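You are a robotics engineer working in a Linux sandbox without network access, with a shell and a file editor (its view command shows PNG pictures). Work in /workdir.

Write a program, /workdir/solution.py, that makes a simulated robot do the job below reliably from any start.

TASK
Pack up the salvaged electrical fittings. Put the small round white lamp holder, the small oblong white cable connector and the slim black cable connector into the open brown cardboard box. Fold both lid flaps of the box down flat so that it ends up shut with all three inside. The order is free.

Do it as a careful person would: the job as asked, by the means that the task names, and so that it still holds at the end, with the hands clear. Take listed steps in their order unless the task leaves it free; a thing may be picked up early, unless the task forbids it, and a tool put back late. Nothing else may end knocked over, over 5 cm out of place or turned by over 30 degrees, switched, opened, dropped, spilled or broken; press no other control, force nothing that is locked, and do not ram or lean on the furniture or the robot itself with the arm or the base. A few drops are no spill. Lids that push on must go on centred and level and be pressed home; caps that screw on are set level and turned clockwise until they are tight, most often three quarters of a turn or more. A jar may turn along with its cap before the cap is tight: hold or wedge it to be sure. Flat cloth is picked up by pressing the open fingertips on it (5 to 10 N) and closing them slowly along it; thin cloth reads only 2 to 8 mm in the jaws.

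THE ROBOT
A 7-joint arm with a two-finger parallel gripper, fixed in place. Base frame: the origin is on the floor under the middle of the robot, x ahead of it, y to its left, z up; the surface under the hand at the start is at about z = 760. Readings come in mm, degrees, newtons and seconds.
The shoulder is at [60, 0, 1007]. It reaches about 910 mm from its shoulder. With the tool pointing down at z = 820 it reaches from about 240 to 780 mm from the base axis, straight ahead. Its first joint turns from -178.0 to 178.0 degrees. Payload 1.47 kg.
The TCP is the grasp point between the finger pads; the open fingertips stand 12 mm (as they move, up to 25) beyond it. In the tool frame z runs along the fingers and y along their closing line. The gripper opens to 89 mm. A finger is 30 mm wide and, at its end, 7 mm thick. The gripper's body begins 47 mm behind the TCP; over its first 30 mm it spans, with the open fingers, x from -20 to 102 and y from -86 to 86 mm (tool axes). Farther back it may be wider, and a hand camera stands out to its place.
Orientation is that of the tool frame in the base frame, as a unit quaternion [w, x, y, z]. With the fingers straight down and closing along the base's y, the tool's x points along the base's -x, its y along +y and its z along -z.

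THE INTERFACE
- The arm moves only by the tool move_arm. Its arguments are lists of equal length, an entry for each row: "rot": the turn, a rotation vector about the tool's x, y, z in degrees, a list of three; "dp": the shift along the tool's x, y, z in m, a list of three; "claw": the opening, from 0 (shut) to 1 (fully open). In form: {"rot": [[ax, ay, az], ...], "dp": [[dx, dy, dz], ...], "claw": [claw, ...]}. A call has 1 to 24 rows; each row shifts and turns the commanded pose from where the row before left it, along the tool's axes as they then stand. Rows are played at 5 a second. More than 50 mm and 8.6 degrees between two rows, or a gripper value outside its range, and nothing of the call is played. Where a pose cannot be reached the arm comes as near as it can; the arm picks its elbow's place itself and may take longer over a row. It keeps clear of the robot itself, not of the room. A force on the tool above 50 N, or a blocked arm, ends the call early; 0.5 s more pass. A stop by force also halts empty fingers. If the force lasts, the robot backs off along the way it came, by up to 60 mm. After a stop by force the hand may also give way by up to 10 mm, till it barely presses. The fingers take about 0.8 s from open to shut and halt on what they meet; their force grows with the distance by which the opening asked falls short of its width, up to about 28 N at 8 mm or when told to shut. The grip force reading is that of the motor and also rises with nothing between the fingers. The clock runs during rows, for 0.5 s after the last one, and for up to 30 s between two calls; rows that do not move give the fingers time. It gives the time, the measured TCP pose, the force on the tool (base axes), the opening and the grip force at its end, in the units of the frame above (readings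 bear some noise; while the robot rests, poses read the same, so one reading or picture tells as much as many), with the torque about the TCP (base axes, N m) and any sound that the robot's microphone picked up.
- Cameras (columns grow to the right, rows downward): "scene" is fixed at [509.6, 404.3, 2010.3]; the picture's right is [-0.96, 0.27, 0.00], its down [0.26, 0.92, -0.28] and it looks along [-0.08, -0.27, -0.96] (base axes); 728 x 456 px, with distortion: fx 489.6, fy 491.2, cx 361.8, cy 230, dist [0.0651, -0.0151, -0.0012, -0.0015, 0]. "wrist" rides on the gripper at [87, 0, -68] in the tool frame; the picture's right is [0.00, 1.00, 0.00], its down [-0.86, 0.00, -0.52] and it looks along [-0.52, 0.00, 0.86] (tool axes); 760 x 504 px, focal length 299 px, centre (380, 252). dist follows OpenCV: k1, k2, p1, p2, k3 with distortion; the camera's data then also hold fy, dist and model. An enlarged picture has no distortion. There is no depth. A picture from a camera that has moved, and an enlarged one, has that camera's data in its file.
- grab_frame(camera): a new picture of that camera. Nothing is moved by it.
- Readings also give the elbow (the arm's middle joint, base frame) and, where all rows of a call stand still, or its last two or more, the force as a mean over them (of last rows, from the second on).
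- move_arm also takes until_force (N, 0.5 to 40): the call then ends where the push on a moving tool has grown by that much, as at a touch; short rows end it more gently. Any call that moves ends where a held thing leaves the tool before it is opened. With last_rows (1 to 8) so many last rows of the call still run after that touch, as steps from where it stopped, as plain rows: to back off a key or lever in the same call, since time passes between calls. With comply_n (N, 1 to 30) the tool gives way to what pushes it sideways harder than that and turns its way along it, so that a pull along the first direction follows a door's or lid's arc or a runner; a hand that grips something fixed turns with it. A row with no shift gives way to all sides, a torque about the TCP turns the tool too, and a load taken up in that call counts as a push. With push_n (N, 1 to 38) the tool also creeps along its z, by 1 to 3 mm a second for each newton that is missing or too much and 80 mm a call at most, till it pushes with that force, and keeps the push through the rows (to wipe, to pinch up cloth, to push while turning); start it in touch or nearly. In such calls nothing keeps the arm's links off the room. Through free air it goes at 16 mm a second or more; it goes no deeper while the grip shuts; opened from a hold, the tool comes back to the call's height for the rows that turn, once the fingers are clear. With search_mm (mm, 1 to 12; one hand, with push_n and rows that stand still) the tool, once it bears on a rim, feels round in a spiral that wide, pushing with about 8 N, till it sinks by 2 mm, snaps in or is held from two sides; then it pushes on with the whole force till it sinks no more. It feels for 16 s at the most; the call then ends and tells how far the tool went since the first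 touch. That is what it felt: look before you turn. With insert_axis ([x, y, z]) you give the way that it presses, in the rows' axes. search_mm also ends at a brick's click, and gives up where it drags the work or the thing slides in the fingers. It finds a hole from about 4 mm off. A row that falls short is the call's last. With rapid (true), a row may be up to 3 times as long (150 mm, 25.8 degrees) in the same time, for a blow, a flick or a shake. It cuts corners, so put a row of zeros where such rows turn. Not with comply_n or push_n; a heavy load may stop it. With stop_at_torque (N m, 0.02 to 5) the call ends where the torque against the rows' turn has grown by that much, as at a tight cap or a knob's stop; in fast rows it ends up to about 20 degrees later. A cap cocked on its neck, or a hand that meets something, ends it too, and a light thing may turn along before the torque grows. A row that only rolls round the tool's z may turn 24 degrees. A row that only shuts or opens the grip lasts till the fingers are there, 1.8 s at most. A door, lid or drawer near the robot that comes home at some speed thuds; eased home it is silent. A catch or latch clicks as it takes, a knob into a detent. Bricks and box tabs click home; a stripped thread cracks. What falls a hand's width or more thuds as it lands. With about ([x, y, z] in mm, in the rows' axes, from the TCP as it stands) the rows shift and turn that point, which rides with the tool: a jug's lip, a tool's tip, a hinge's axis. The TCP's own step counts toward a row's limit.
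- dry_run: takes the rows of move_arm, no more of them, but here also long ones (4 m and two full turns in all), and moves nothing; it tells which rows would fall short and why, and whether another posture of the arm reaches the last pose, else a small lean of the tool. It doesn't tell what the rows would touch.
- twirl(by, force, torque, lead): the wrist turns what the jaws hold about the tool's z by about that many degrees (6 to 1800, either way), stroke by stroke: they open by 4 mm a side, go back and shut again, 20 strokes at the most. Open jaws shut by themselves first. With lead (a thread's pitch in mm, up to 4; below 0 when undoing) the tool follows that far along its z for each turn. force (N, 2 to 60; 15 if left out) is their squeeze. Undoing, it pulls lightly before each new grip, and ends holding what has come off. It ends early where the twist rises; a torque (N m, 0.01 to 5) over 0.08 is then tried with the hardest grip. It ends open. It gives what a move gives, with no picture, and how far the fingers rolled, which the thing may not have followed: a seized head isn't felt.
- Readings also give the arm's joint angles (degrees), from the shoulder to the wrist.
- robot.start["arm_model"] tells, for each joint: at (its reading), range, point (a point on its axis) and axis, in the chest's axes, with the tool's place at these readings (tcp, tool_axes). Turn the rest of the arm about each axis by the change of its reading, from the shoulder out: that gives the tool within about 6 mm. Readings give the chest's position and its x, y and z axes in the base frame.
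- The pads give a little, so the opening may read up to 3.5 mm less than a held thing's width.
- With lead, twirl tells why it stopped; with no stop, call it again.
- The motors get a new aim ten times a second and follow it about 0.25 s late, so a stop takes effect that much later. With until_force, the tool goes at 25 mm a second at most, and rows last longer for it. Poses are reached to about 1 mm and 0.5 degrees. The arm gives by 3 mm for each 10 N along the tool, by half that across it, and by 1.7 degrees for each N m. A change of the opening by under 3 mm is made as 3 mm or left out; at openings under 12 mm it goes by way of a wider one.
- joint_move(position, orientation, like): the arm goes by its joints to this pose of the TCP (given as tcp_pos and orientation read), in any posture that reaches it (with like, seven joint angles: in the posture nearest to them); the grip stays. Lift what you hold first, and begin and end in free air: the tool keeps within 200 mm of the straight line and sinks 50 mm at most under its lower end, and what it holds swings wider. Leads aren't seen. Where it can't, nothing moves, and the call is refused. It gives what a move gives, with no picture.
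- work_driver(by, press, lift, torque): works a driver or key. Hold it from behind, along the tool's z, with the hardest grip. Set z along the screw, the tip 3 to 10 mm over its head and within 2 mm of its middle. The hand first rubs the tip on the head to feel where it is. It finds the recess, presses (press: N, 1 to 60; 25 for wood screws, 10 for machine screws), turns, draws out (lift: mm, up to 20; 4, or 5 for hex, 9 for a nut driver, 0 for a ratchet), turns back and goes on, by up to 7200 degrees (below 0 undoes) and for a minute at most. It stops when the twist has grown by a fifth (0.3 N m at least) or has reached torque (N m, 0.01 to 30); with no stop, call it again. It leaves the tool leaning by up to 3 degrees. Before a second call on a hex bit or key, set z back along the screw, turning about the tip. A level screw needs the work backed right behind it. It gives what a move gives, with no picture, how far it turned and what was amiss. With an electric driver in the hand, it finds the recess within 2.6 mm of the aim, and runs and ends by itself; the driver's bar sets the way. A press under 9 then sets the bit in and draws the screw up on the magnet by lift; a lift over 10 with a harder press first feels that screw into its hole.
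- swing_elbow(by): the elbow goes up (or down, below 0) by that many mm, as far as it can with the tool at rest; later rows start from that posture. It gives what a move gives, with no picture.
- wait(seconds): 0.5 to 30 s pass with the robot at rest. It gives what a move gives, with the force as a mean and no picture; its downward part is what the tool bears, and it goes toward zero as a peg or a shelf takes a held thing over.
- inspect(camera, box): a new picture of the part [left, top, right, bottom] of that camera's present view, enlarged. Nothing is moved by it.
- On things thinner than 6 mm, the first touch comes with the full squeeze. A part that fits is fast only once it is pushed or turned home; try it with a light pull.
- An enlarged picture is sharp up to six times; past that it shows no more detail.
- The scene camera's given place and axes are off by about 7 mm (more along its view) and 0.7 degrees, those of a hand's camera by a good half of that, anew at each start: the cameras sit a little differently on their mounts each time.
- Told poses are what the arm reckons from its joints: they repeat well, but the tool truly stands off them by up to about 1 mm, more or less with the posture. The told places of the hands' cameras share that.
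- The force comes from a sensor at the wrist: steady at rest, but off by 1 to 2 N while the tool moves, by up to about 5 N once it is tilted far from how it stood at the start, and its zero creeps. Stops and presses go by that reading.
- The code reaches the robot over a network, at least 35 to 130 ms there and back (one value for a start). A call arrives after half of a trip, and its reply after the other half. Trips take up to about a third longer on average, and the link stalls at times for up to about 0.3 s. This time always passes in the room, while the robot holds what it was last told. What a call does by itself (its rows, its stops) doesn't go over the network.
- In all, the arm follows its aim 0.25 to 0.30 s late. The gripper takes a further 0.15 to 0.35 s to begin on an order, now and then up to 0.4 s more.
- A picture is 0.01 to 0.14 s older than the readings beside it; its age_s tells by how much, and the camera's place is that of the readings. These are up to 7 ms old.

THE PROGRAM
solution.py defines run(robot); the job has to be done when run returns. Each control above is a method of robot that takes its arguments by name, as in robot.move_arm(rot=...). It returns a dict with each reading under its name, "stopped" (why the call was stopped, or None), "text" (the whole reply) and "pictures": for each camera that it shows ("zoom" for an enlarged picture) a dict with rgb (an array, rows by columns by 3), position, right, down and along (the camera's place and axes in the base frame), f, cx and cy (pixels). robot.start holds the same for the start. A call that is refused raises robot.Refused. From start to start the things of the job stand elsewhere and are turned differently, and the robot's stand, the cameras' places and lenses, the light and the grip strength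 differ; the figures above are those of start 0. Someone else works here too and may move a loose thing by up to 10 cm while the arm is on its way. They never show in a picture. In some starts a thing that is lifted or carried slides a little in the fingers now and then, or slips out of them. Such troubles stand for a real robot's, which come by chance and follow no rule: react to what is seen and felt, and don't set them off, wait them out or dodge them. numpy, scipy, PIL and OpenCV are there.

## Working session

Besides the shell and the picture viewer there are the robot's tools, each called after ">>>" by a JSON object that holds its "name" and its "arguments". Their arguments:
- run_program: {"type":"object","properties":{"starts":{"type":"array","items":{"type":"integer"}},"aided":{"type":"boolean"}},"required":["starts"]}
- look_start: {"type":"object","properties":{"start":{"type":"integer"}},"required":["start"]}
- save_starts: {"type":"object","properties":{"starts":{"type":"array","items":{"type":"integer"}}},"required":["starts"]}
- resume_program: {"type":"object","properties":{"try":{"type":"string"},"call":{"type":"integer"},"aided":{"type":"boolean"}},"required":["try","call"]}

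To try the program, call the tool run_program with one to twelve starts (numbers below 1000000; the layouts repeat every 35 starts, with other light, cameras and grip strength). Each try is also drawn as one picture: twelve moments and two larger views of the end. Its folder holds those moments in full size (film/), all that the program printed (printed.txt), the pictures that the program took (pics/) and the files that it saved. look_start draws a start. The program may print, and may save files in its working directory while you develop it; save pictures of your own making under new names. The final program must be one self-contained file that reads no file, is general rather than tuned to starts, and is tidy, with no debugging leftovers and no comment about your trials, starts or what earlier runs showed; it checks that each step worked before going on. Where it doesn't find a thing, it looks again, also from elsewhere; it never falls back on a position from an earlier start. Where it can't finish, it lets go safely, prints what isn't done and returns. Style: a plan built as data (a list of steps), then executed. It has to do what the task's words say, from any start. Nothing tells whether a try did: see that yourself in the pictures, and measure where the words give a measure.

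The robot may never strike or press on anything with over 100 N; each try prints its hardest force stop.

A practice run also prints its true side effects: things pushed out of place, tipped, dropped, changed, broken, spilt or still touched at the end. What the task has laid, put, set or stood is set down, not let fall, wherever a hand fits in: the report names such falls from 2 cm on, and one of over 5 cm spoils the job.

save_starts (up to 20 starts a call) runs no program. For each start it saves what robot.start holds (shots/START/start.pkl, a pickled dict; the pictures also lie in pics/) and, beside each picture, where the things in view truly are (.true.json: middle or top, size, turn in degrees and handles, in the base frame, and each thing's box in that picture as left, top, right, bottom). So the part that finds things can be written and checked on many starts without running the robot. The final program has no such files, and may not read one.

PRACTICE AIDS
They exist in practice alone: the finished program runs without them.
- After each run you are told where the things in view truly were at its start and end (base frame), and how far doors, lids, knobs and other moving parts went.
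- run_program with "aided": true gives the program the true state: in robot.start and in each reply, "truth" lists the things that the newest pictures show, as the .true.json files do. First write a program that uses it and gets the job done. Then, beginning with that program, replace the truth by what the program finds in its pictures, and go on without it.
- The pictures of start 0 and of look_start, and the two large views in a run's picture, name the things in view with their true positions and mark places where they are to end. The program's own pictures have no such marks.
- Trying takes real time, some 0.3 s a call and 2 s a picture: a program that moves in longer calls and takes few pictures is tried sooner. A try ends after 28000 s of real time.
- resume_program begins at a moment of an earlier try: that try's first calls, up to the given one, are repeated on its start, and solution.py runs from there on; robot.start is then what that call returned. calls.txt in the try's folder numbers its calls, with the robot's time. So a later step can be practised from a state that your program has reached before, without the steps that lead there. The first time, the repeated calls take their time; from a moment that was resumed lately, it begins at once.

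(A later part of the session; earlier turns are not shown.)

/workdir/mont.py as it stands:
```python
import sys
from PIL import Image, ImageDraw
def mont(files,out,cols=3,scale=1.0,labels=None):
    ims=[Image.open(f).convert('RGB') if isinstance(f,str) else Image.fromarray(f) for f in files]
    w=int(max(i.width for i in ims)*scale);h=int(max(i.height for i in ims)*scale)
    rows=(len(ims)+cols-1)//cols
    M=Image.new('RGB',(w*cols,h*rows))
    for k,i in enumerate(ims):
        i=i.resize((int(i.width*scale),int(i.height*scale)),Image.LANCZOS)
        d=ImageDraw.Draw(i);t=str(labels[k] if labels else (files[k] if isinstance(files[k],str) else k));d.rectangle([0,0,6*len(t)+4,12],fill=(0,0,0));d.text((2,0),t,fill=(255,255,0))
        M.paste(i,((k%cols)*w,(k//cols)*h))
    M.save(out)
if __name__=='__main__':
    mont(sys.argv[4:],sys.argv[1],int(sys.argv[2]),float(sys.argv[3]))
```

View /workdir/viz/a.png

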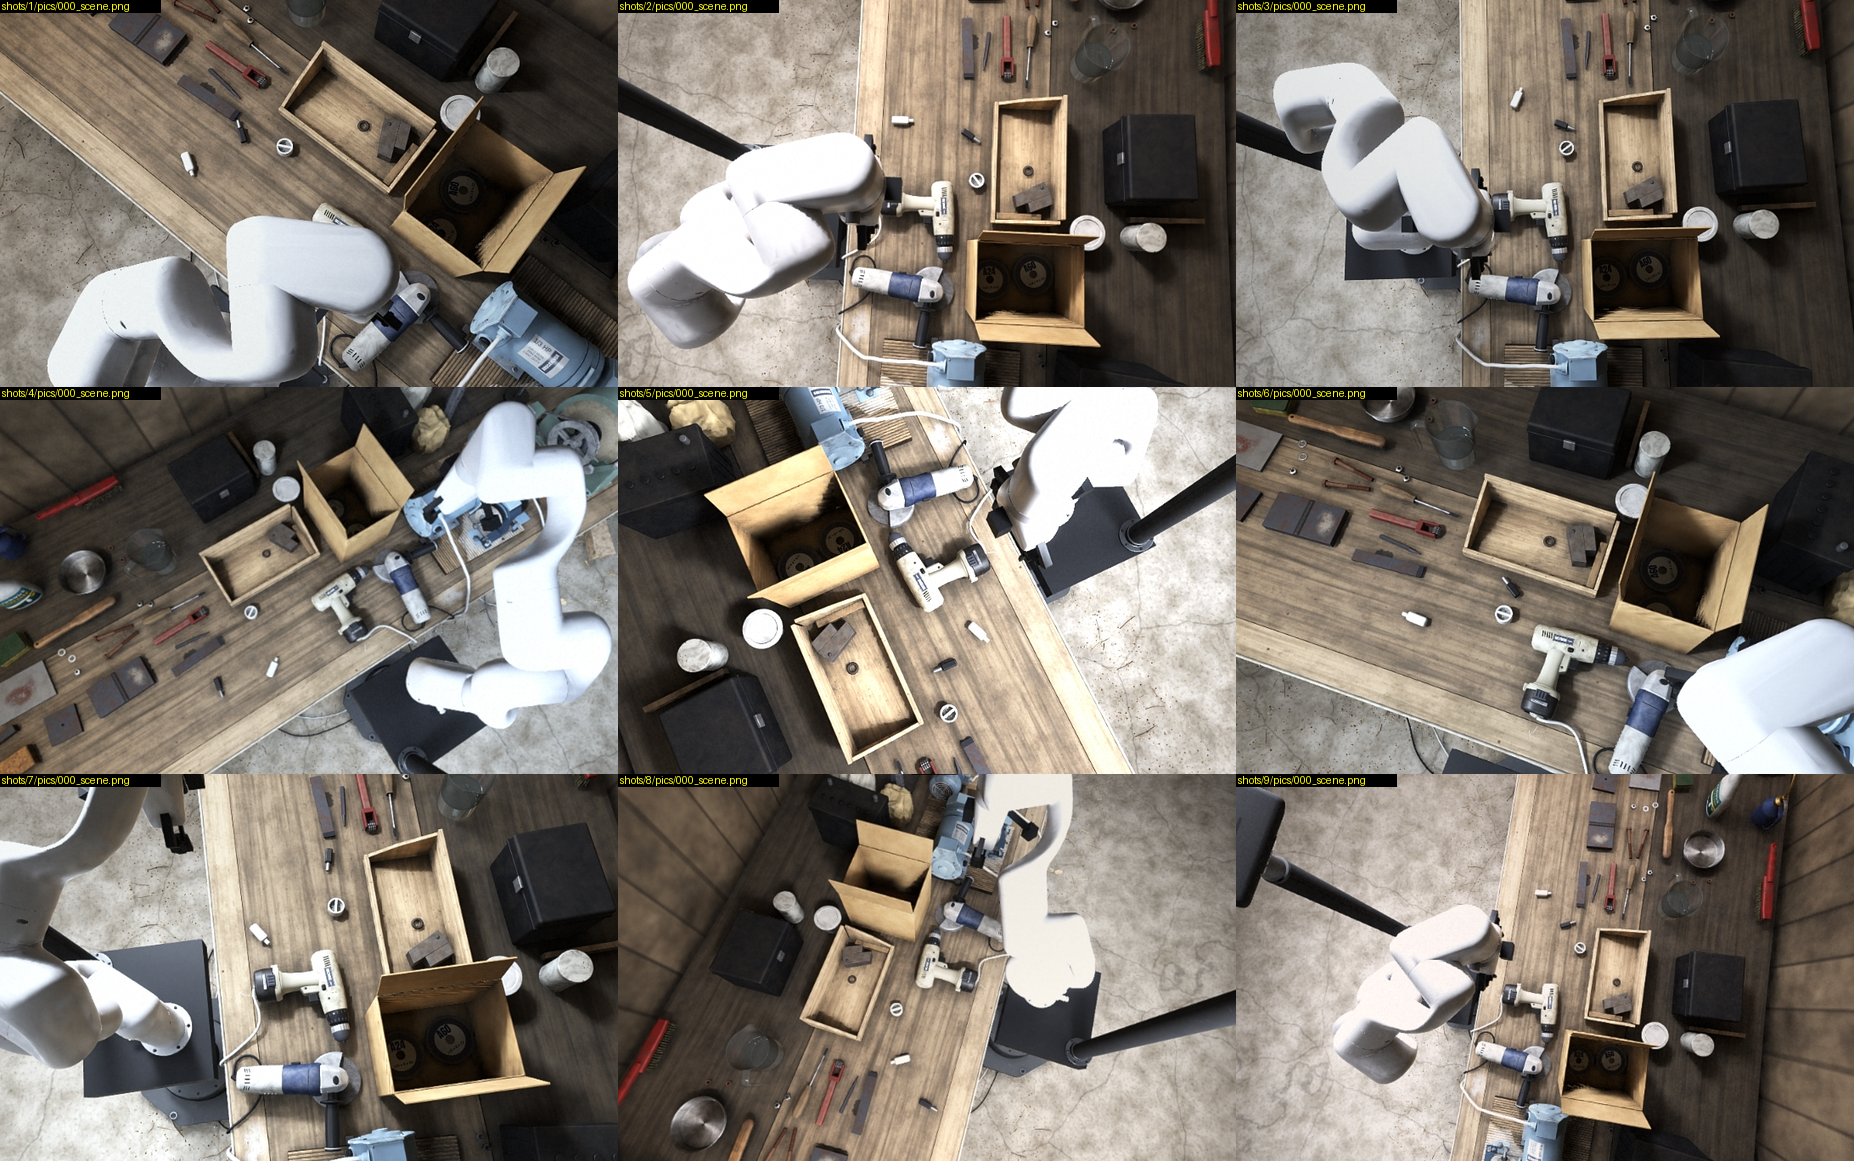

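View /workdir/viz/b.png

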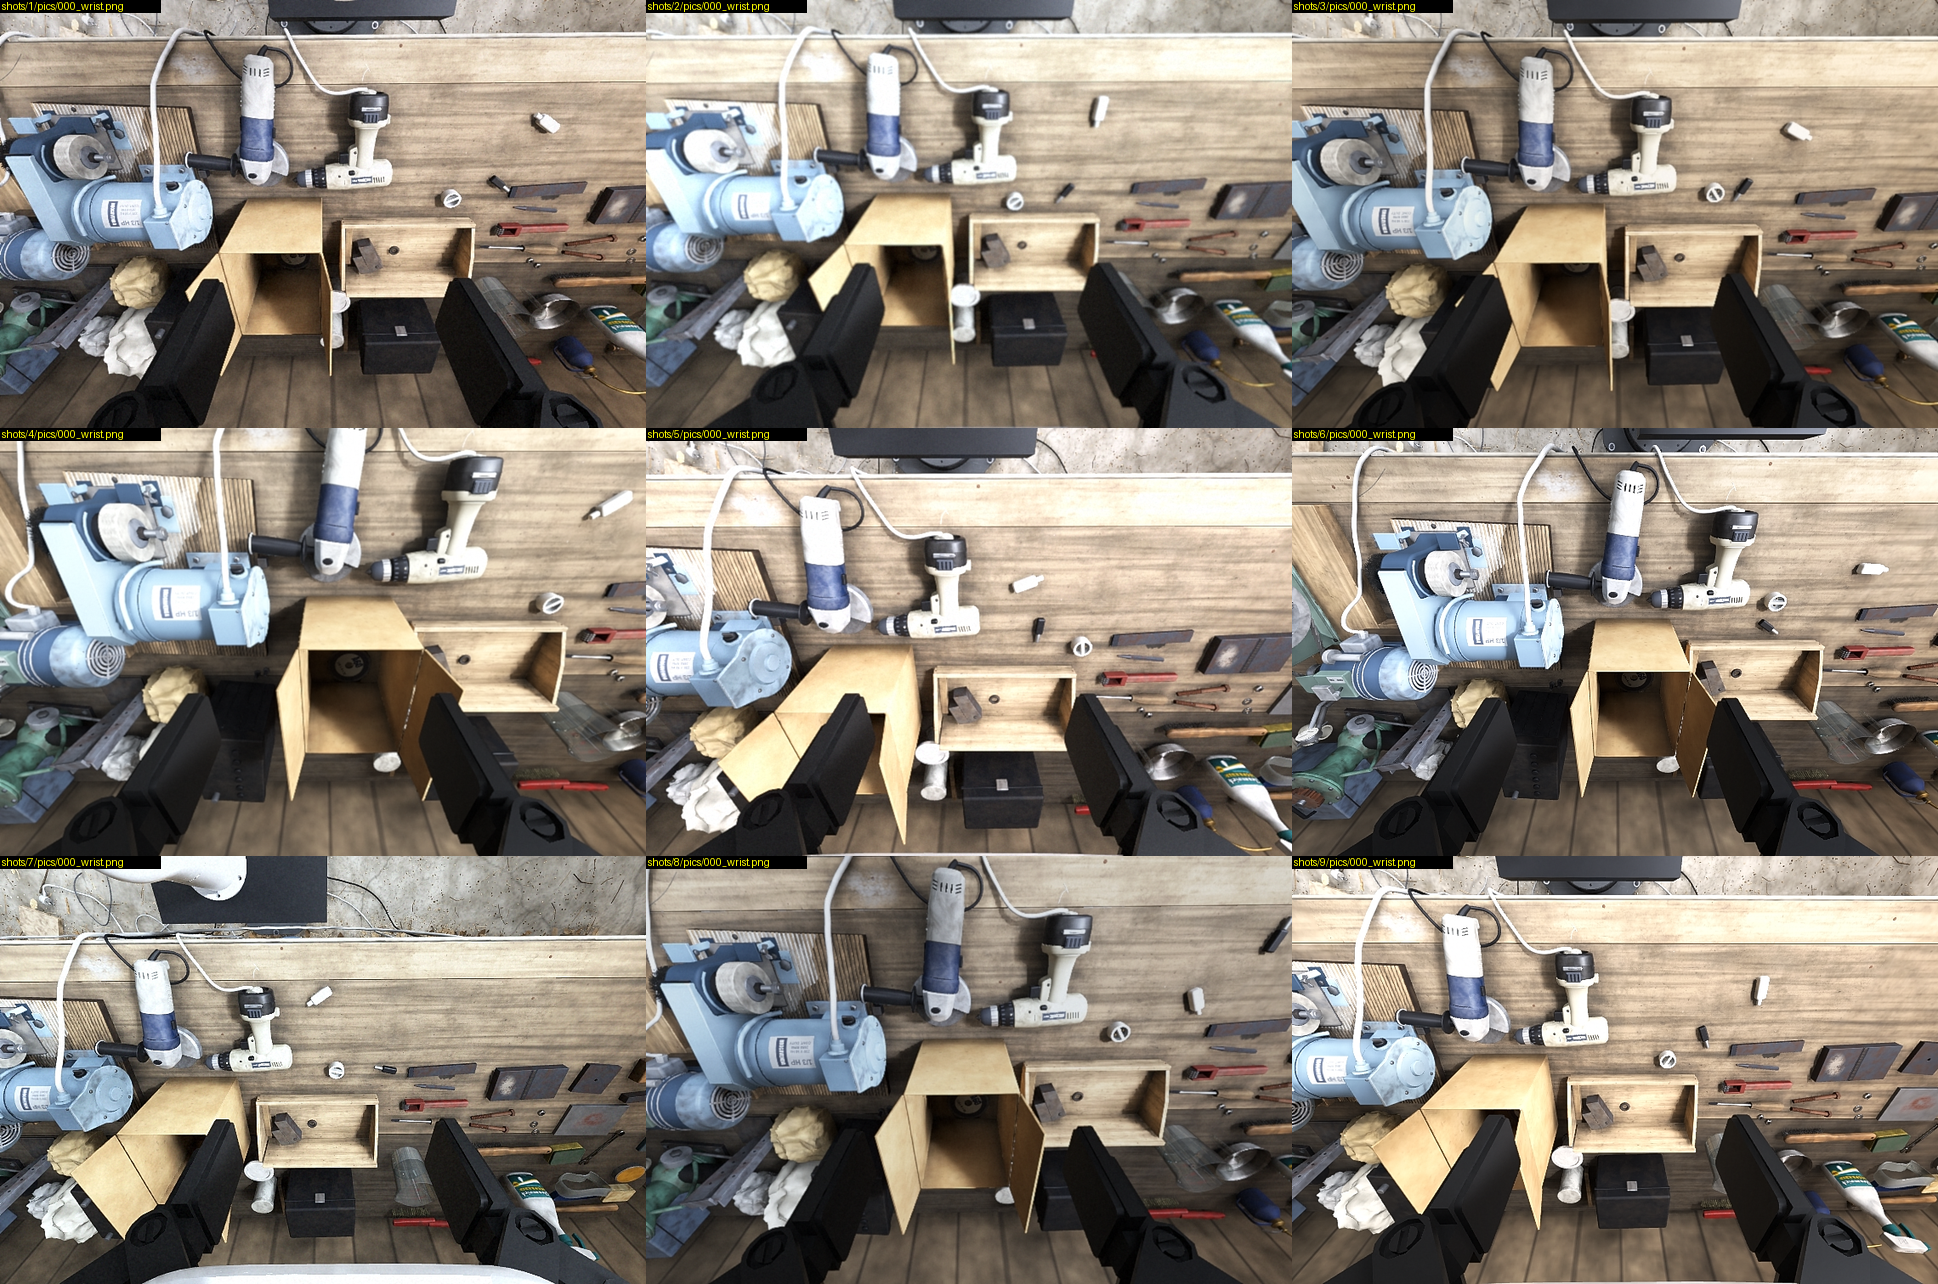

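```bash
cd /workdir; python3 -c "
import json,pickle
for i in range(40):
    s=pickle.load(open(f'shots/{i}/start.pkl','rb'))
    t={}
    for c in ('scene','wrist'):
        for x in json.load(open(f'shots/{i}/pics/000_{c}.true.json'))['things']: t[x['name']]=x
    g=lambda n:(t[n]['centre'][:2]+[t[n]['yaw']] if n in t else None)
    p=s['pictures']
    print(i,'tcp',[int(v) for v in s['tcp_pos']],'piv',t['back box flap']['pivot'],t['back box flap']['now'],t['front box flap']['now'],'L',g('white lamp holder'),'W',g('white cable connector'),'B',g('black cable connector'),'f',p['scene']['f'],p['wrist']['f'],p['wrist']['rgb'].shape[:2],'dist' in p['wrist'])
" | sed 's/\.0\b//g'
python3 -c "
import json,pickle,numpy as np
from scipy.spatial.transform import Rotation as R
for i in range(0,40,2):
    s=pickle.load(open(f'shots/{i}/start.pkl','rb'))
    q=s['orientation'];M=R.from_quat(q[1:]+q[:1]).as_matrix();p=s['pictures']['wrist']
    print(i,np.round(M.T@(p['position']-s['tcp_pos']),1),np.round(M.T@p['along'],3),s['joint angles'],s['gripper_width'])
"
```

```text
0 tcp [279, 155, 1280] piv [660, -85, 980] 100 100 L [544, 278, 43] W [370, 318, -126] B [390, 485, 66] f 489.6 299 (504, 760) False
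1 tcp [319, -24, 1280] piv [660, -35, 980] 100 100 L [533, 290, -153] W [351, 450, -30] B [498, 405, 55] f 599.8 299 (504, 760) False
2 tcp [319, 20, 1296] piv [660, -35, 980] 100 100 L [553, 135, 39] W [334, 302, 90] B [534, 264, -31] f 513.6 299 (504, 760) False
3 tcp [320, -12, 1257] piv [660, -35, 980] 100 100 L [499, 227, 126] W [361, 382, 155] B [496, 296, -23] f 512.1 299 (504, 760) False
4 tcp [413, -138, 1235] piv [660, 15, 980] 100 100 L [547, 365, 34] W [358, 392, 36] B [393, 566, 173] f 444.7 299 (504, 760) False
5 tcp [303, 104, 1213] piv [660, -35, 980] 100 100 L [532, 366, 103] W [381, 224, -159] B [493, 262, -2] f 576.4 299 (504, 760) False
6 tcp [340, -176, 1279] piv [660, -35, 980] 100 100 L [483, 210, -180] W [406, 409, 177] B [557, 221, 57] f 599.8 299 (504, 760) False
7 tcp [240, 212, 1285] piv [660, -35, 980] 100 100 L [507, 241, 169] W [312, 197, 34] B [509, 374, -103] f 599.8 299 (504, 760) False
8 tcp [379, -119, 1244] piv [660, -35, 980] 100 100 L [517, 225, 126] W [452, 377, 121] B [324, 480, 170] f 415.5 299 (504, 760) False
9 tcp [307, 90, 1281] piv [660, -85, 980] 100 100 L [543, 227, -118] W [370, 420, 96] B [484, 314, 24] f 391.9 299 (504, 760) False
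10 tcp [415, 106, 1209] piv [710, -35, 980] 100 100 L [551, 326, 77] W [480, 421, 172] B [434, 514, 108] f 504.9 299 (504, 760) False
11 tcp [382, -85, 1214] piv [660, -35, 980] 100 100 L [508, 330, -91] W [391, 322, 137] B [438, 493, 82] f 459.1 299 (504, 760) False
12 tcp [306, -92, 1277] piv [710, 15, 980] 100 100 L [590, 376, 120] W [366, 491, -121] B [539, 439, 162] f 599.8 299 (504, 760) False
13 tcp [316, -48, 1282] piv [660, -35, 980] 100 100 L [539, 104, 93] W [402, 265, -135] B [556, 237, -78] f 460.3 299 (504, 760) False
14 tcp [288, -139, 1284] piv [660, -85, 980] 100 100 L [555, 35, -24] W [445, 300, -59] B [550, 271, 141] f 558.8 299 (504, 760) False
15 tcp [316, -52, 1269] piv [660, 15, 980] 100 100 L [533, 365, -108] W [444, 504, 88] B [601, 450, 9] f 459.5 299 (504, 760) False
16 tcp [318, -37, 1288] piv [660, -35, 980] 100 100 L [496, 242, 94] W [373, 328, -89] B [404, 495, 53] f 599.8 299 (504, 760) False
17 tcp [321, -223, 1266] piv [660, 15, 980] 100 100 L [498, 455, -15] W [375, 266, -10] B [538, 285, -132] f 472.8 299 (504, 760) False
18 tcp [337, 277, 1205] piv [660, -85, 980] 100 100 L [544, 5, -92] W [423, 283, -53] B [441, 494, -89] f 443.1 299 (504, 760) False
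19 tcp [278, 282, 1230] piv [660, 15, 980] 100 100 L [537, 230, 99] W [451, 487, 151] B [434, 217, -151] f 599.8 299 (504, 760) False
20 tcp [301, -107, 1273] piv [660, -85, 980] 100 100 L [543, 177, -3] W [354, 401, 119] B [445, 140, -87] f 599.8 299 (504, 760) False
21 tcp [409, 27, 1202] piv [660, -35, 980] 100 100 L [540, 46, -172] W [350, 346, -132] B [518, 212, -32] f 599.8 299 (504, 760) False
22 tcp [302, -236, 1235] piv [660, -35, 980] 100 100 L [556, 192, 82] W [356, 349, -20] B [419, 189, -109] f 426 299 (504, 760) False
23 tcp [379, 94, 1253] piv [710, -35, 980] 100 100 L [589, 81, -9] W [362, 323, -15] B [485, 530, 20] f 514.3 299 (504, 760) False
24 tcp [287, 141, 1274] piv [660, -85, 980] 100 100 L [516, 347, 50] W [423, 416, 96] B [531, 276, 44] f 402.8 299 (504, 760) False
25 tcp [400, 45, 1213] piv [660, -35, 980] 100 100 L [551, 157, 70] W [369, 429, 114] B [445, 310, 30] f 570.8 299 (504, 760) False
26 tcp [368, 90, 1247] piv [660, -85, 980] 100 100 L [534, 118, -156] W [366, 439, 32] B [528, 270, 32] f 395.1 299 (504, 760) False
27 tcp [254, 298, 1249] piv [660, 15, 980] 100 100 L [529, 365, 143] W [378, 352, -63] B [414, 550, -85] f 454.5 299 (504, 760) False
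28 tcp [310, -80, 1245] piv [660, 15, 980] 100 100 L [547, 122, 24] W [324, 344, -132] B [450, 501, 79] f 524.4 299 (504, 760) False
29 tcp [340, -192, 1257] piv [660, -85, 980] 100 100 L [526, 177, -90] W [441, 310, -54] B [553, 303, 109] f 483.3 299 (504, 760) False
30 tcp [363, 80, 1215] piv [660, -85, 980] 100 100 L [504, 259, 137] W [363, 169, 3] B [430, 248, -3] f 599.8 299 (504, 760) False
31 tcp [353, 168, 1233] piv [660, -35, 980] 100 100 L [546, 55, -123] W [411, 330, 179] B [445, 188, -62] f 514.2 299 (504, 760) False
32 tcp [363, -113, 1265] piv [660, -35, 980] 100 100 L [543, 187, -67] W [387, 203, 63] B [468, 387, -165] f 535.6 299 (504, 760) False
33 tcp [211, -241, 1304] piv [660, -85, 980] 100 100 L [497, 183, 13] W [437, 271, -123] B [541, 286, -91] f 429.2 299 (504, 760) False
34 tcp [426, 18, 1210] piv [660, 15, 980] 100 100 L [529, 371, -134] W [335, 454, -106] B [465, 516, 50] f 450.9 299 (504, 760) False
35 tcp [306, -96, 1306] piv [660, -85, 980] 100 100 L [544, 278, 43] W [370, 318, -126] B [390, 485, 66] f 426.8 299 (504, 760) False
36 tcp [380, 92, 1254] piv [660, -35, 980] 100 100 L [533, 290, -153] W [351, 450, -30] B [498, 405, 55] f 420.2 299 (504, 760) False
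37 tcp [286, -223, 1287] piv [660, -35, 980] 100 100 L [553, 135, 39] W [334, 302, 90] B [534, 264, -31] f 461.2 299 (504, 760) False
38 tcp [293, -127, 1298] piv [660, -35, 980] 100 100 L [499, 227, 126] W [361, 382, 155] B [496, 296, -23] f 573.7 299 (504, 760) False
39 tcp [411, -211, 1218] piv [660, 15, 980] 100 100 L [547, 365, 34] W [358, 392, 36] B [393, 566, 173] f 528.9 299 (504, 760) False
0 [ 86.5   0.7 -68.7] [-0.518 -0.     0.855] [56.1, -24.8, -11.6, 85.3, -5.4, 119.0, -137.2] 88.7
2 [ 86.7   0.2 -69. ] [-0.517 -0.002  0.856] [62.7, -29.9, -28.2, 80.2, -16.7, 125.3, -152.0] 88.8
4 [ 86.   -0.4 -68.8] [-0.518 -0.     0.855] [-41.0, -10.6, 16.0, 82.4, 3.1, 107.7, 155.6] 88.9
6 [ 86.7  -0.3 -69.1] [-0.52  -0.001  0.854] [-36.7, -13.3, 3.3, 76.8, 0.9, 116.6, 146.9] 88.8
8 [ 86.4  -0.4 -69. ] [-0.518  0.001  0.855] [-122.1, -45.7, 44.7, 82.5, 38.7, 126.5, 118.0] 88.7
10 [ 86.    0.3 -69.3] [-0.517  0.001  0.856] [88.6, -27.1, -47.9, 90.2, -20.9, 107.6, -142.3] 88.8
12 [ 86.9   0.1 -68.6] [-0.516 -0.     0.856] [-92.6, -37.3, 31.4, 85.4, 22.8, 125.4, 127.0] 88.7
14 [ 86.1   0.2 -69.1] [-0.518  0.     0.856] [-36.9, -23.8, 3.1, 84.6, 1.4, 119.1, 146.7] 88.9
16 [ 86.6   0.5 -68.7] [-0.517  0.     0.856] [78.3, -41.0, -32.9, 81.0, -28.4, 131.3, -147.4] 88.8
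18 [ 86.1   0.3 -68.9] [-0.518 -0.002  0.855] [44.2, -10.6, 0.7, 88.4, 0.1, 102.1, -135.0] 88.8
20 [ 87.1   0.4 -68.6] [-0.518  0.     0.855] [-93.7, -37.0, 31.0, 86.7, 22.0, 124.2, 124.8] 88.8
22 [ 86.1  -0.4 -68.8] [-0.517  0.     0.856] [-21.4, -18.6, -16.1, 89.4, -5.4, 108.4, 141.7] 88.8
24 [ 87.1  -0.4 -69.1] [-0.517  0.001  0.856] [61.4, -26.8, -16.1, 87.3, -8.1, 118.3, -136.9] 88.7
26 [ 87.    0.5 -69.3] [-0.517 -0.001  0.856] [76.9, -28.0, -36.0, 88.0, -17.6, 114.3, -143.2] 88.9
28 [ 87.1   0.2 -68.8] [-0.516  0.     0.857] [-93.6, -44.4, 31.2, 94.5, 25.5, 122.6, 124.3] 88.7
30 [ 86.4   0.8 -69.3] [-0.517  0.     0.856] [79.3, -35.4, -35.9, 97.1, -21.5, 111.4, -139.3] 88.9
32 [ 86.5  -0.7 -69.1] [-0.518  0.001  0.856] [-113.1, -38.9, 43.6, 80.0, 32.2, 125.5, 123.8] 88.7
34 [ 87.1  -0.1 -69. ] [-0.515  0.     0.857] [81.5, -31.9, -48.9, 90.4, -25.0, 109.8, -151.8] 88.8
36 [ 86.4  -0.  -68.4] [-0.517 -0.001  0.856] [90.0, -29.6, -43.1, 83.6, -22.3, 117.0, -139.6] 88.9
38 [ 86.4  -0.6 -69.1] [-0.517 -0.001  0.856] [-39.0, -21.8, 5.8, 79.6, 2.6, 122.1, 147.8] 88.9
```

```bash
cd /workdir; mkdir -p dev; cat > dev/lib0.py <<'E'
import time, pickle
import numpy as np
from scipy.spatial.transform import Rotation as Rot

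def rot_of(r):
    q = r["orientation"]
    return Rot.from_quat([q[1], q[2], q[3], q[0]]).as_matrix()

def quat_of(R):
    q = Rot.from_matrix(R).as_quat()
    return [float(q[3]), float(q[0]), float(q[1]), float(q[2])]

def down(yaw, pitch=0.0):
    c, s = np.cos(np.radians(yaw)), np.sin(np.radians(yaw))
    R = np.array([[c, s, 0], [s, -c, 0], [0, 0, -1.0]])
    return R @ Rot.from_euler("y", pitch, degrees=True).as_matrix()

class Arm:
    def __init__(s, robot):
        s.robot = robot; s.r = robot.start; s.claw = 1.0; s.n = 0; s.truth = {}
        s.note(robot.start, "start")
    def note(s, r, what):
        if "tcp_pos" in r:
            s.r = r
            print(s.n, what, {k: r.get(k) for k in ("t", "tcp_pos", "ft_force", "torque", "gripper_width", "grasp_force", "joint angles", "stopped")}, list(r.get("pictures", {})))
            extra = [k for k in r if k not in ("t", "tcp_pos", "ft_force", "torque", "gripper_width", "grasp_force", "joint angles", "stopped","pictures","text","orientation","elbow","chest position","chest axes","truth","arm_model")]
            if extra: print("    extra", {k: r[k] for k in extra})
        tr = r.get("truth") or []
        if isinstance(tr, dict): tr = tr.get("things", [])
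        for t in tr: s.truth[t["name"]] = t
        s.n += 1
        return r
    @property
    def p(s): return np.array(s.r["tcp_pos"], float)
    @property
    def R(s): return rot_of(s.r)
    def rows(s, way, step=45.0, turn=8.0, claw=None):
        p, R = s.p, s.R
        out = []
        for p1, R1 in way:
            p1 = np.array(p1, float)
            rv = Rot.from_matrix(R.T @ R1).as_rotvec(degrees=True)
            n = max(1, int(np.ceil(max(np.linalg.norm(p1 - p) / step, np.linalg.norm(rv) / turn))))
            d = (p1 - p) / n
            for k in range(n):
                out.append(((rv / n).tolist(), (R.T @ d / 1000).tolist(), s.claw))
                R = R @ Rot.from_rotvec(rv / n, degrees=True).as_matrix()
            p = p1
        return out
    def go(s, way, step=45.0, turn=8.0, claw=None, **kw):
        if claw is not None: s.claw = claw
        rows = s.rows(way, step, turn)
        for i in range(0, len(rows), 24):
            c = rows[i:i + 24]
            r = s.note(s.robot.move_arm(rot=[x[0] for x in c], dp=[x[1] for x in c], claw=[x[2] for x in c], **kw), "move")
            if r["stopped"]: print(r["text"]); break
        return r
    def grip(s, claw, n=1):
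        s.claw = claw
        return s.note(s.robot.move_arm(rot=[[0, 0, 0]] * n, dp=[[0, 0, 0]] * n, claw=[claw] * n), "grip")
    def jm(s, p, R, like=None):
        kw = {} if like is None else {"like": like}
        return s.note(s.robot.joint_move(position=[float(v) for v in p], orientation=quat_of(R), **kw), "jm")
E
cat dev/lib0.py > solution.py; cat >> solution.py <<'E'

def run(robot):
    a = Arm(robot)
    print(robot.start.keys(), type(robot.start.get("truth")))
    T = a.truth
    b = (np.array(T["back box flap"]["pivot"]) + T["front box flap"]["pivot"]) / 2
    r = a.jm([450, 250, 1150], down(0), like=[30, -20, 0, 60, 0, 80, 30]); print(r["text"])
    r = robot.grab_frame(camera="wrist"); print(r.keys(), r["text"])
    for n in ("white lamp holder", "white cable connector", "black cable connector"):
        c = np.array(T[n]["centre"])
        r = a.go([(c + [0, 0, 130], down(0))]); print(r["text"])
        r = robot.inspect(camera="wrist", box=[300, 160, 460, 280]); print(r.keys(), r["text"])
    a.go([(a.p * [1, 1, 0] + [0, 0, 1200], down(0)), (b + [-20, 0, 200], down(0))])
    r = robot.inspect(camera="wrist", box=[230, 20, 530, 320])
    a.go([(b + [-60, 0, 120], down(0))])
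    r = robot.inspect(camera="wrist", box=[230, 20, 530, 320])
    r = robot.grab_frame(camera="scene")
    a.go([(b + [-60, 0, 200], down(0))])
    a.go([(b + [0, -40, 150], down(90))])
    r = robot.grab_frame(camera="scene")
E
```

```text
(no output)
```

>>> {"name": "run_program", "arguments": {"starts": [0], "aided": true}}

```text
start 0: the program ran to its end; ended at 20 s after 16 calls; force stops 0; side effects: none; picture: runs/003_start0/film.png
truly, at the start (base frame, mm): white lamp holder middle [544.0, 278.0, 772.0], turned 43.0 degrees; white cable connector middle [370.0, 318.0, 769.0], turned -126.0 degrees; black cable connector middle [390.0, 485.0, 767.0], turned 66.0 degrees; back box flap middle [660.0, -76.0, 1025.0], turned to 100.0 degrees (shut 0.0, open 150.0); front box flap middle [660.0, -284.0, 1025.0], turned to 100.0 degrees (shut 0.0, open 150.0)
truly, at the end (base frame, mm): white lamp holder middle [544.0, 278.0, 772.0], turned 43.0 degrees; cardboard box top [660.0, -180.0, 764.0], turned 0.0 degrees; white cable connector middle [370.0, 318.0, 769.0], turned -126.0 degrees; black cable connector middle [390.0, 485.0, 767.0], turned 66.0 degrees; back box flap middle [660.0, -76.0, 1025.0], turned to 100.0 degrees (shut 0.0, open 150.0); front box flap middle [660.0, -284.0, 1025.0], turned to 100.0 degrees (shut 0.0, open 150.0); cardboard box middle [660.0, -180.0, 869.0], turned 0.0 degrees; spindle lock button middle [439.0, -229.0, 844.0], slid to -0.0 (shut 0.0, open 3.0); bench grinder switch middle [441.0, -376.0, 888.0], turned to 0.0 degrees (shut 0.0, open 60.0); spare grinding disc middle [600.0, -190.0, 767.0], turned 6.0 degrees; drill chuck middle [471.0, -121.0, 790.0], turned to 0.0 degrees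 (shut 0.0, open 360.0); drill torque collar middle [468.0, -87.0, 790.0], turned to 0.0 degrees (shut 0.0, open 120.0); spare grinding disc middle [720.0, -170.0, 767.0], turned 26.0 degrees; drill direction switch middle [445.0, -18.0, 809.0], slid to 0.0 (shut 0.0, open 5.0); wooden batten middle [672.0, -14.0, 781.0], turned -90.0 degrees; angle grinder switch middle [358.0, -180.0, 817.0], slid to -0.0 (shut 0.0, open 9.0)
truly, parts that move: back box flap turns from 0 (shut) to 150 (open) degrees: 100 at the start, 100 to 100 on the way, 100 at the end; front box flap turns from 0 (shut) to 150 (open) degrees: 100 at the start, 100 to 100 on the way, 100 at the end; drill direction switch slides from 0 (shut) to 5 (open) mm: 0 at the start, 0 to 0 on the way, 0 at the end; drill trigger slides from 0 (shut) to 8 (open) mm: -0 at the start, -0 to -0 on the way, -0 at the end; drill torque collar turns from 0 (shut) to 120 (open) degrees: 0 at the start, 0 to 0 on the way, 0 at the end; spindle lock button slides from 0 (shut) to 3 (open) mm: -0 at the start, -0 to -0 on the way, -0 at the end; bench grinder switch turns from 0 (shut) to 60 (open) degrees: 0 at the start, 0 to 0 on the way, 0 at the end; drill chuck turns from 0 (shut) to 360 (open) degrees: 0 at the start, 0 to 0 on the way, 0 at the end
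xt', '4.20 times; it has an f, cx and cy of its own', 'truth', 'pictures']) 4.20 times; it has an f, cx and cy of its own
4 move {'t': 10.0, 'tcp_pos': [389.6, 485.9, 897.5], 'ft_force': [-0.1, 0.2, 0.2], 'torque': [-0.02, -0.01, 0.0], 'gripper_width': 88.7, 'grasp_force': 0.1, 'joint angles': [48.1, 26.1, 9.3, 94.1, -4.7, 60.0, 58.4], 'stopped': None} []
    extra {"joints allow a turn about the tool's z of": [130.0, -260.0]}
t: 10.0
tcp_pos: [389.6, 485.9, 897.5]
orientation: [-0.001, 1.0, 0.004, 0.001]
ft_force: [-0.1, 0.2, 0.2]
torque: [-0.02, -0.01, 0.0]
gripper_width: 88.7
grasp_force: 0.1
joint angles: [48.1, 26.1, 9.3, 94.1, -4.7, 60.0, 58.4]
elbow: [171.0, 136.0, 1247.0]
joints allow a turn about the tool's z of: [130.0, -260.0]
chest position: [-0.1, 0.1, 1006.9]
chest axes: [[1.0, 0.0001, 0.0], [-0.0001, 1.0, 0.0], [0.0, 0.0, 1.0]]
dict_keys(['stopped', 'text', '4.20 times; it has an f, cx and cy of its own', 'truth', 'pictures']) 4.20 times; it has an f, cx and cy of its own
5 move {'t': 12.3, 'tcp_pos': [390.0, 486.2, 1159.3], 'ft_force': [-0.1, -0.1, 0.3], 'torque': [0.02, -0.01, 0.0], 'gripper_width': 88.7, 'grasp_force': 0.0, 'joint angles': [53.6, 42.1, 9.1, 22.6, -6.6, 115.5, 57.4], 'stopped': None} []
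    extra {'out of reach, approached as far as the arm can': 'row 7 (row 7: the arm is stretched; short by 41.0 mm and 0.0 degrees)', "joints allow a turn about the tool's z of": [120.0, -240.0]}
6 move {'t': 16.6, 'tcp_pos': [597.0, -181.3, 1100.7], 'ft_force': [0.0, 0.1, 0.1], 'torque': [-0.01, 0.0, -0.01], 'gripper_width': 88.7, 'grasp_force': 0.2, 'joint angles': [-2.6, 21.0, -22.0, 69.2, 7.5, 91.1, -22.9], 'stopped': None} []
    extra {"joints allow a turn about the tool's z of": [210.0, -160.0]}
7 move {'t': 18.7, 'tcp_pos': [600.5, -179.9, 1179.5], 'ft_force': [-0.2, 0.1, 0.5], 'torque': [0.0, -0.03, -0.01], 'gripper_width': 88.7, 'grasp_force': 0.0, 'joint angles': [-11.4, 35.9, -20.2, 30.7, 13.1, 114.4, -22.5], 'stopped': None} []
    extra {"joints allow a turn about the tool's z of": [200.0, -160.0]}
8 move {'t': 19.8, 'tcp_pos': [606.4, -184.8, 1172.2], 'ft_force': [-0.2, 0.0, 0.4], 'torque': [0.0, -0.03, 0.0], 'gripper_width': 88.7, 'grasp_force': 0.1, 'joint angles': [-14.1, 40.7, -18.4, 23.2, 13.6, 117.0, -33.2], 'stopped': None} []
    extra {'out of reach, approached as far as the arm can': 'row 2 (row 2: the arm is stretched; short by 4.0 mm and 4.0 degrees)', "joints allow a turn about the tool's z of": [210.0, -150.0]}
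```

```bash
cd /workdir; ls -R runs/003_start0 | head -50; cut -c1-260 runs/003_start0/printed.txt | head -24; cat runs/003_start0/calls.txt | cut -c1-200
```

```text
runs/003_start0:
calls.txt
film
film.png
pics
printed.txt
solution.py

runs/003_start0/film:
00_0s.png
01_0s.png
02_7s.png
03_7s.png
04_12s.png
05_12s.png
06_17s.png
07_17s.png
08_20s.png
09_20s.png
10_20s.png
11_20s.png

runs/003_start0/pics:
000_scene.json
000_scene.png
000_wrist.json
000_wrist.png
002_wrist.json
002_wrist.png
005_zoom.json
005_zoom.png
007_zoom.json
007_zoom.png
009_zoom.json
009_zoom.png
012_zoom.json
012_zoom.png
014_zoom.json
014_zoom.png
015_scene.json
015_scene.png
018_scene.json
018_scene.png
0 start {'t': 0.0, 'tcp_pos': [279.2, 155.7, 1280.9], 'ft_force': [0.0, 0.0, 0.0], 'torque': [0.0, 0.0, 0.0], 'gripper_width': 88.7, 'grasp_force': 0.1, 'joint angles': [56.1, -24.8, -11.6, 85.3, -5.4, 119.0, -137.2], 'stopped': None} ['scene', 'wrist']
dict_keys(['stopped', 'text', 't', 'tcp_pos', 'orientation', 'ft_force', 'torque', 'gripper_width', 'grasp_force', 'joint angles', 'elbow', 'chest position', 'chest axes', 'truth', 'pictures', 'arm_model']) <class 'list'>
1 jm {'t': 4.1, 'tcp_pos': [450.1, 249.9, 1149.9], 'ft_force': [-0.3, 0.4, 0.6], 'torque': [-0.06, -0.04, -0.01], 'gripper_width': 88.7, 'grasp_force': 0.0, 'joint angles': [34.5, -0.6, -1.8, 87.5, -0.1, 93.2, 32.8], 'stopped': None} []
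t: 4.1
tcp_pos: [450.1, 249.9, 1149.9]
orientation: [0.001, 1.0, -0.001, 0.0]
ft_force: [-0.3, 0.4, 0.6]
torque: [-0.06, -0.04, -0.01]
gripper_width: 88.7
grasp_force: 0.0
joint angles: [34.5, -0.6, -1.8, 87.5, -0.1, 93.2, 32.8]
elbow: [102.0, 26.9, 1301.0]
chest position: [-0.1, 0.1, 1006.9]
chest axes: [[1.0, 0.0, 0.0], [0.0, 1.0, 0.0], [0.0, 0.0, 1.0]]
dict_keys(['stopped', 'text', 'taken', 'truth', 'pictures']) taken
2 move {'t': 6.8, 'tcp_pos': [543.6, 279.7, 903.4], 'ft_force': [-0.3, -0.1, 0.5], 'torque': [0.02, -0.06, -0.01], 'gripper_width': 88.7, 'grasp_force': 0.1, 'joint angles': [31.6, 20.2, -1.8, 101.5, 0.6, 58.3, 29.7], 'stopped': None} []
    extra {"joints allow a turn about the tool's z of": [150.0, -240.0]}
t: 6.8
tcp_pos: [543.6, 279.7, 903.4]
orientation: [0.001, 1.0, 0.0, 0.001]
ft_force: [-0.3, -0.1, 0.5]
torque: [0.02, -0.06, -0.01]
gripper_width: 88.7
grasp_force: 0.1
1 4.1 s joint_move
2 4.2 s grab_frame
3 6.8 s move_arm
4 6.9 s inspect
5 8.3 s move_arm
6 8.4 s inspect
7 10.0 s move_arm
8 10.0 s inspect
9 12.3 s move_arm
10 12.4 s inspect
11 16.6 s move_arm
12 16.7 s inspect
13 16.8 s grab_frame
14 18.7 s move_arm
15 19.8 s move_arm
16 19.8 s grab_frame
```

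View /workdir/runs/003_start0/film.png

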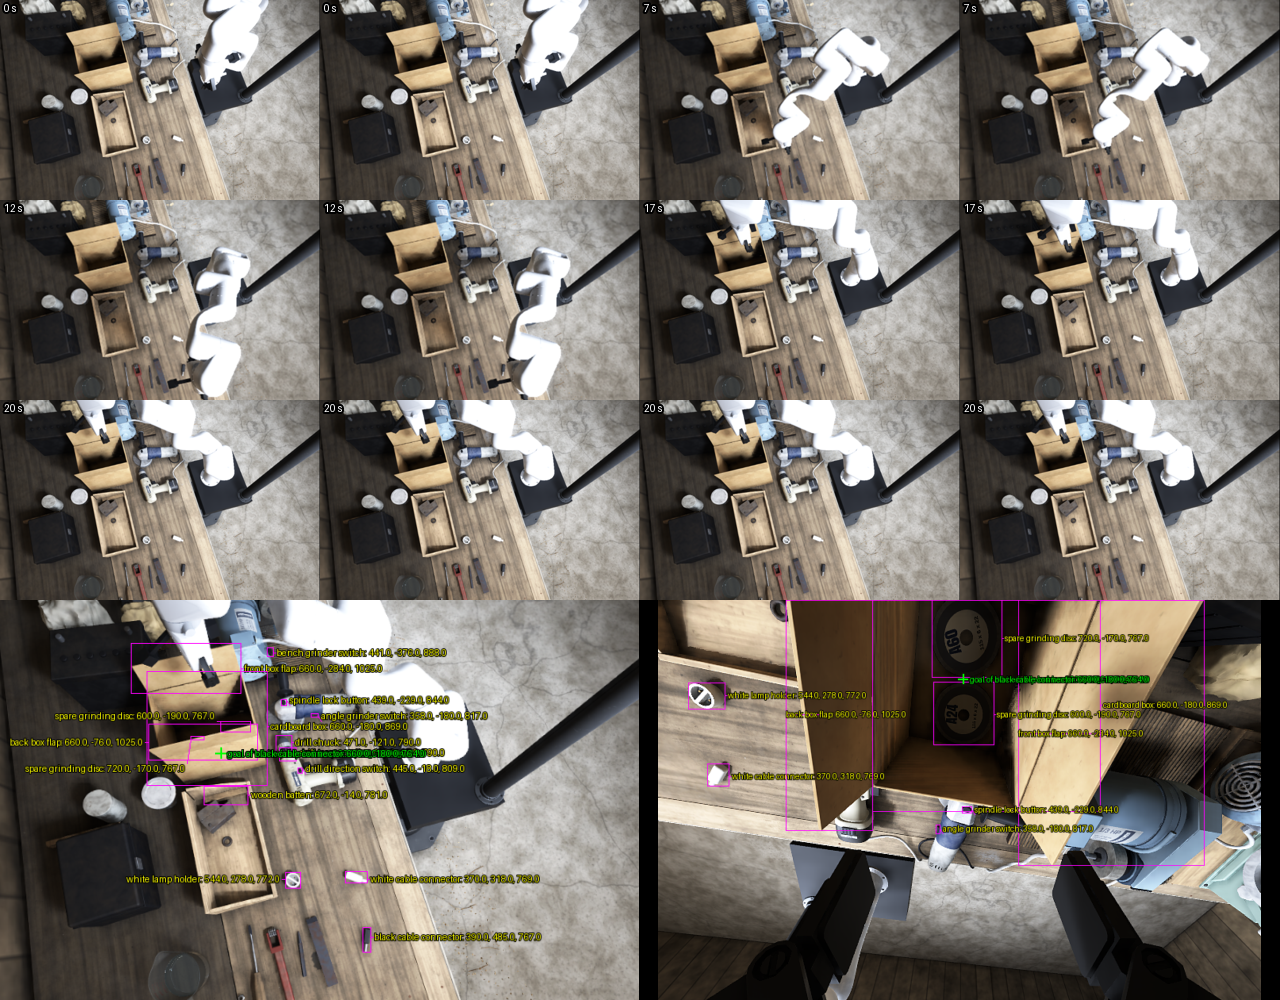

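```bash
cd /workdir; R=runs/003_start0/pics; python3 mont.py viz/a.png 3 0.8 $R/002_wrist.png $R/005_zoom.png $R/007_zoom.png $R/009_zoom.png $R/012_zoom.png $R/014_zoom.png; cat $R/005_zoom.json; python3 -c "
from PIL import Image
import glob
for f in sorted(glob.glob('$R/*.png')): print(f,Image.open(f).size)"
```

```text
{"position": [630.3, 279.8, 972.3], "right": [-0.0002, -1.0, 0.0009], "down": [-0.857, 0.0006, 0.5153], "along": [-0.5153, -0.0007, -0.857], "f": 1255.9, "cx": 380.0, "cy": 386.4, "age_s": 0.021}runs/003_start0/pics/000_scene.png (728, 456)
runs/003_start0/pics/000_wrist.png (760, 504)
runs/003_start0/pics/002_wrist.png (760, 504)
runs/003_start0/pics/005_zoom.png (760, 504)
runs/003_start0/pics/007_zoom.png (760, 504)
runs/003_start0/pics/009_zoom.png (760, 504)
runs/003_start0/pics/012_zoom.png (760, 504)
runs/003_start0/pics/014_zoom.png (760, 504)
runs/003_start0/pics/015_scene.png (728, 456)
runs/003_start0/pics/018_scene.png (728, 456)
```

View /workdir/viz/a.png

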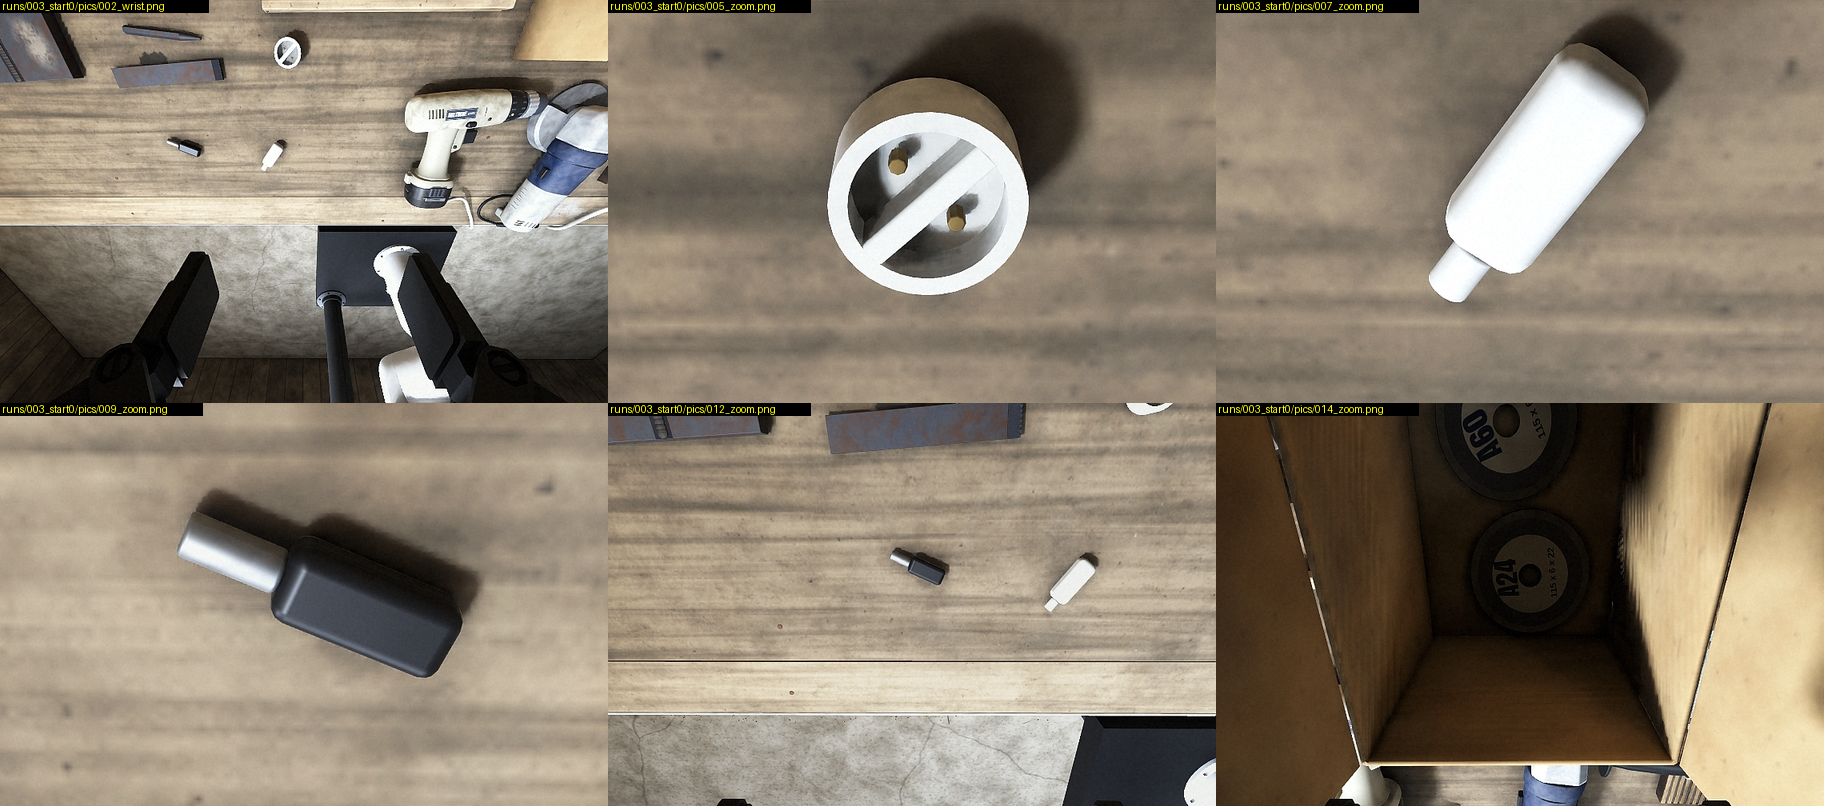

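```bash
cd /workdir; python3 - <<'E'
import re
s=open('dev/lib0.py').read()
a=s.index('            print(s.n, what'); b=s.index('        tr = r.get')
s=s[:a]+'''            print(s.n, what, r["t"], r["tcp_pos"], "F", r["ft_force"], "T", r["torque"], "w", r["gripper_width"], r["grasp_force"], "J", [round(j) for j in r["joint angles"]], r["stopped"] or "")
            extra = [k for k in r if k not in ("t", "tcp_pos", "ft_force", "torque", "gripper_width", "grasp_force", "joint angles", "stopped","pictures","text","orientation","elbow","chest position","chest axes","truth","arm_model","joints allow a turn about the tool's z of")]
            if extra: print("    extra", {k: r[k] for k in extra})
'''+s[b:]
s=s.replace('if r["stopped"]: print(r["text"]); break','if r["stopped"]: break')
open('dev/lib0.py','w').write(s)
E
cat dev/lib0.py > solution.py; cat >> solution.py <<'E'

def run(robot):
    a = Arm(robot)
    T = a.truth
    b = (np.array(T["back box flap"]["pivot"]) + T["front box flap"]["pivot"]) / 2
    a.jm(b + [-100, 0, 170], down(0, -10), like=[0, 0, 0, 60, 0, 80, 0])
    print(a.R)
    a.note(robot.grab_frame(camera="wrist"), "pic")
    for t in T.values(): print(t)
    a.grip(0.0)
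    def flap():
        a.note(robot.grab_frame(camera="scene"), "pic")
        print("     flaps", T["back box flap"]["now"], T["front box flap"]["now"])
    for sgn in (1, -1):
        h = b + [-40, 95 * sgn, 0]
        def tip(ang, r=65, off=9):
            t = np.radians(ang)
            return h + r * np.array([0, -sgn * np.cos(t), np.sin(t)]) + off * np.array([0, sgn * np.sin(t), np.cos(t)]) + [0, 0, 25]
        a.go([(tip(125) * [1, 1, 0] + [0, 0, 1125], down(0)), (tip(125), down(0))])
        last = 125
        for ang in (90, 70, 45, 20, 5):
            a.go([(tip(x), down(0)) for x in np.linspace(last, ang, 6)[1:]]); last = ang
            flap()
            if sgn == 1 and ang in (70, 20):
                a.go([(tip(ang + 20), down(0))]); a.note(robot.wait(seconds=1.5), "wait"); flap(); last = ang + 20
        a.go([(a.p - [0, 0, 20], down(0))], until_force=4); flap()
        a.go([(a.p + [0, 0, 110], down(0))]); flap()
        a.note(robot.wait(seconds=3), "wait"); flap()
    a.go([(b + [-100, 0, 170], down(0, -10))])
    robot.grab_frame(camera="wrist")
E
```

```text
(no output)
```

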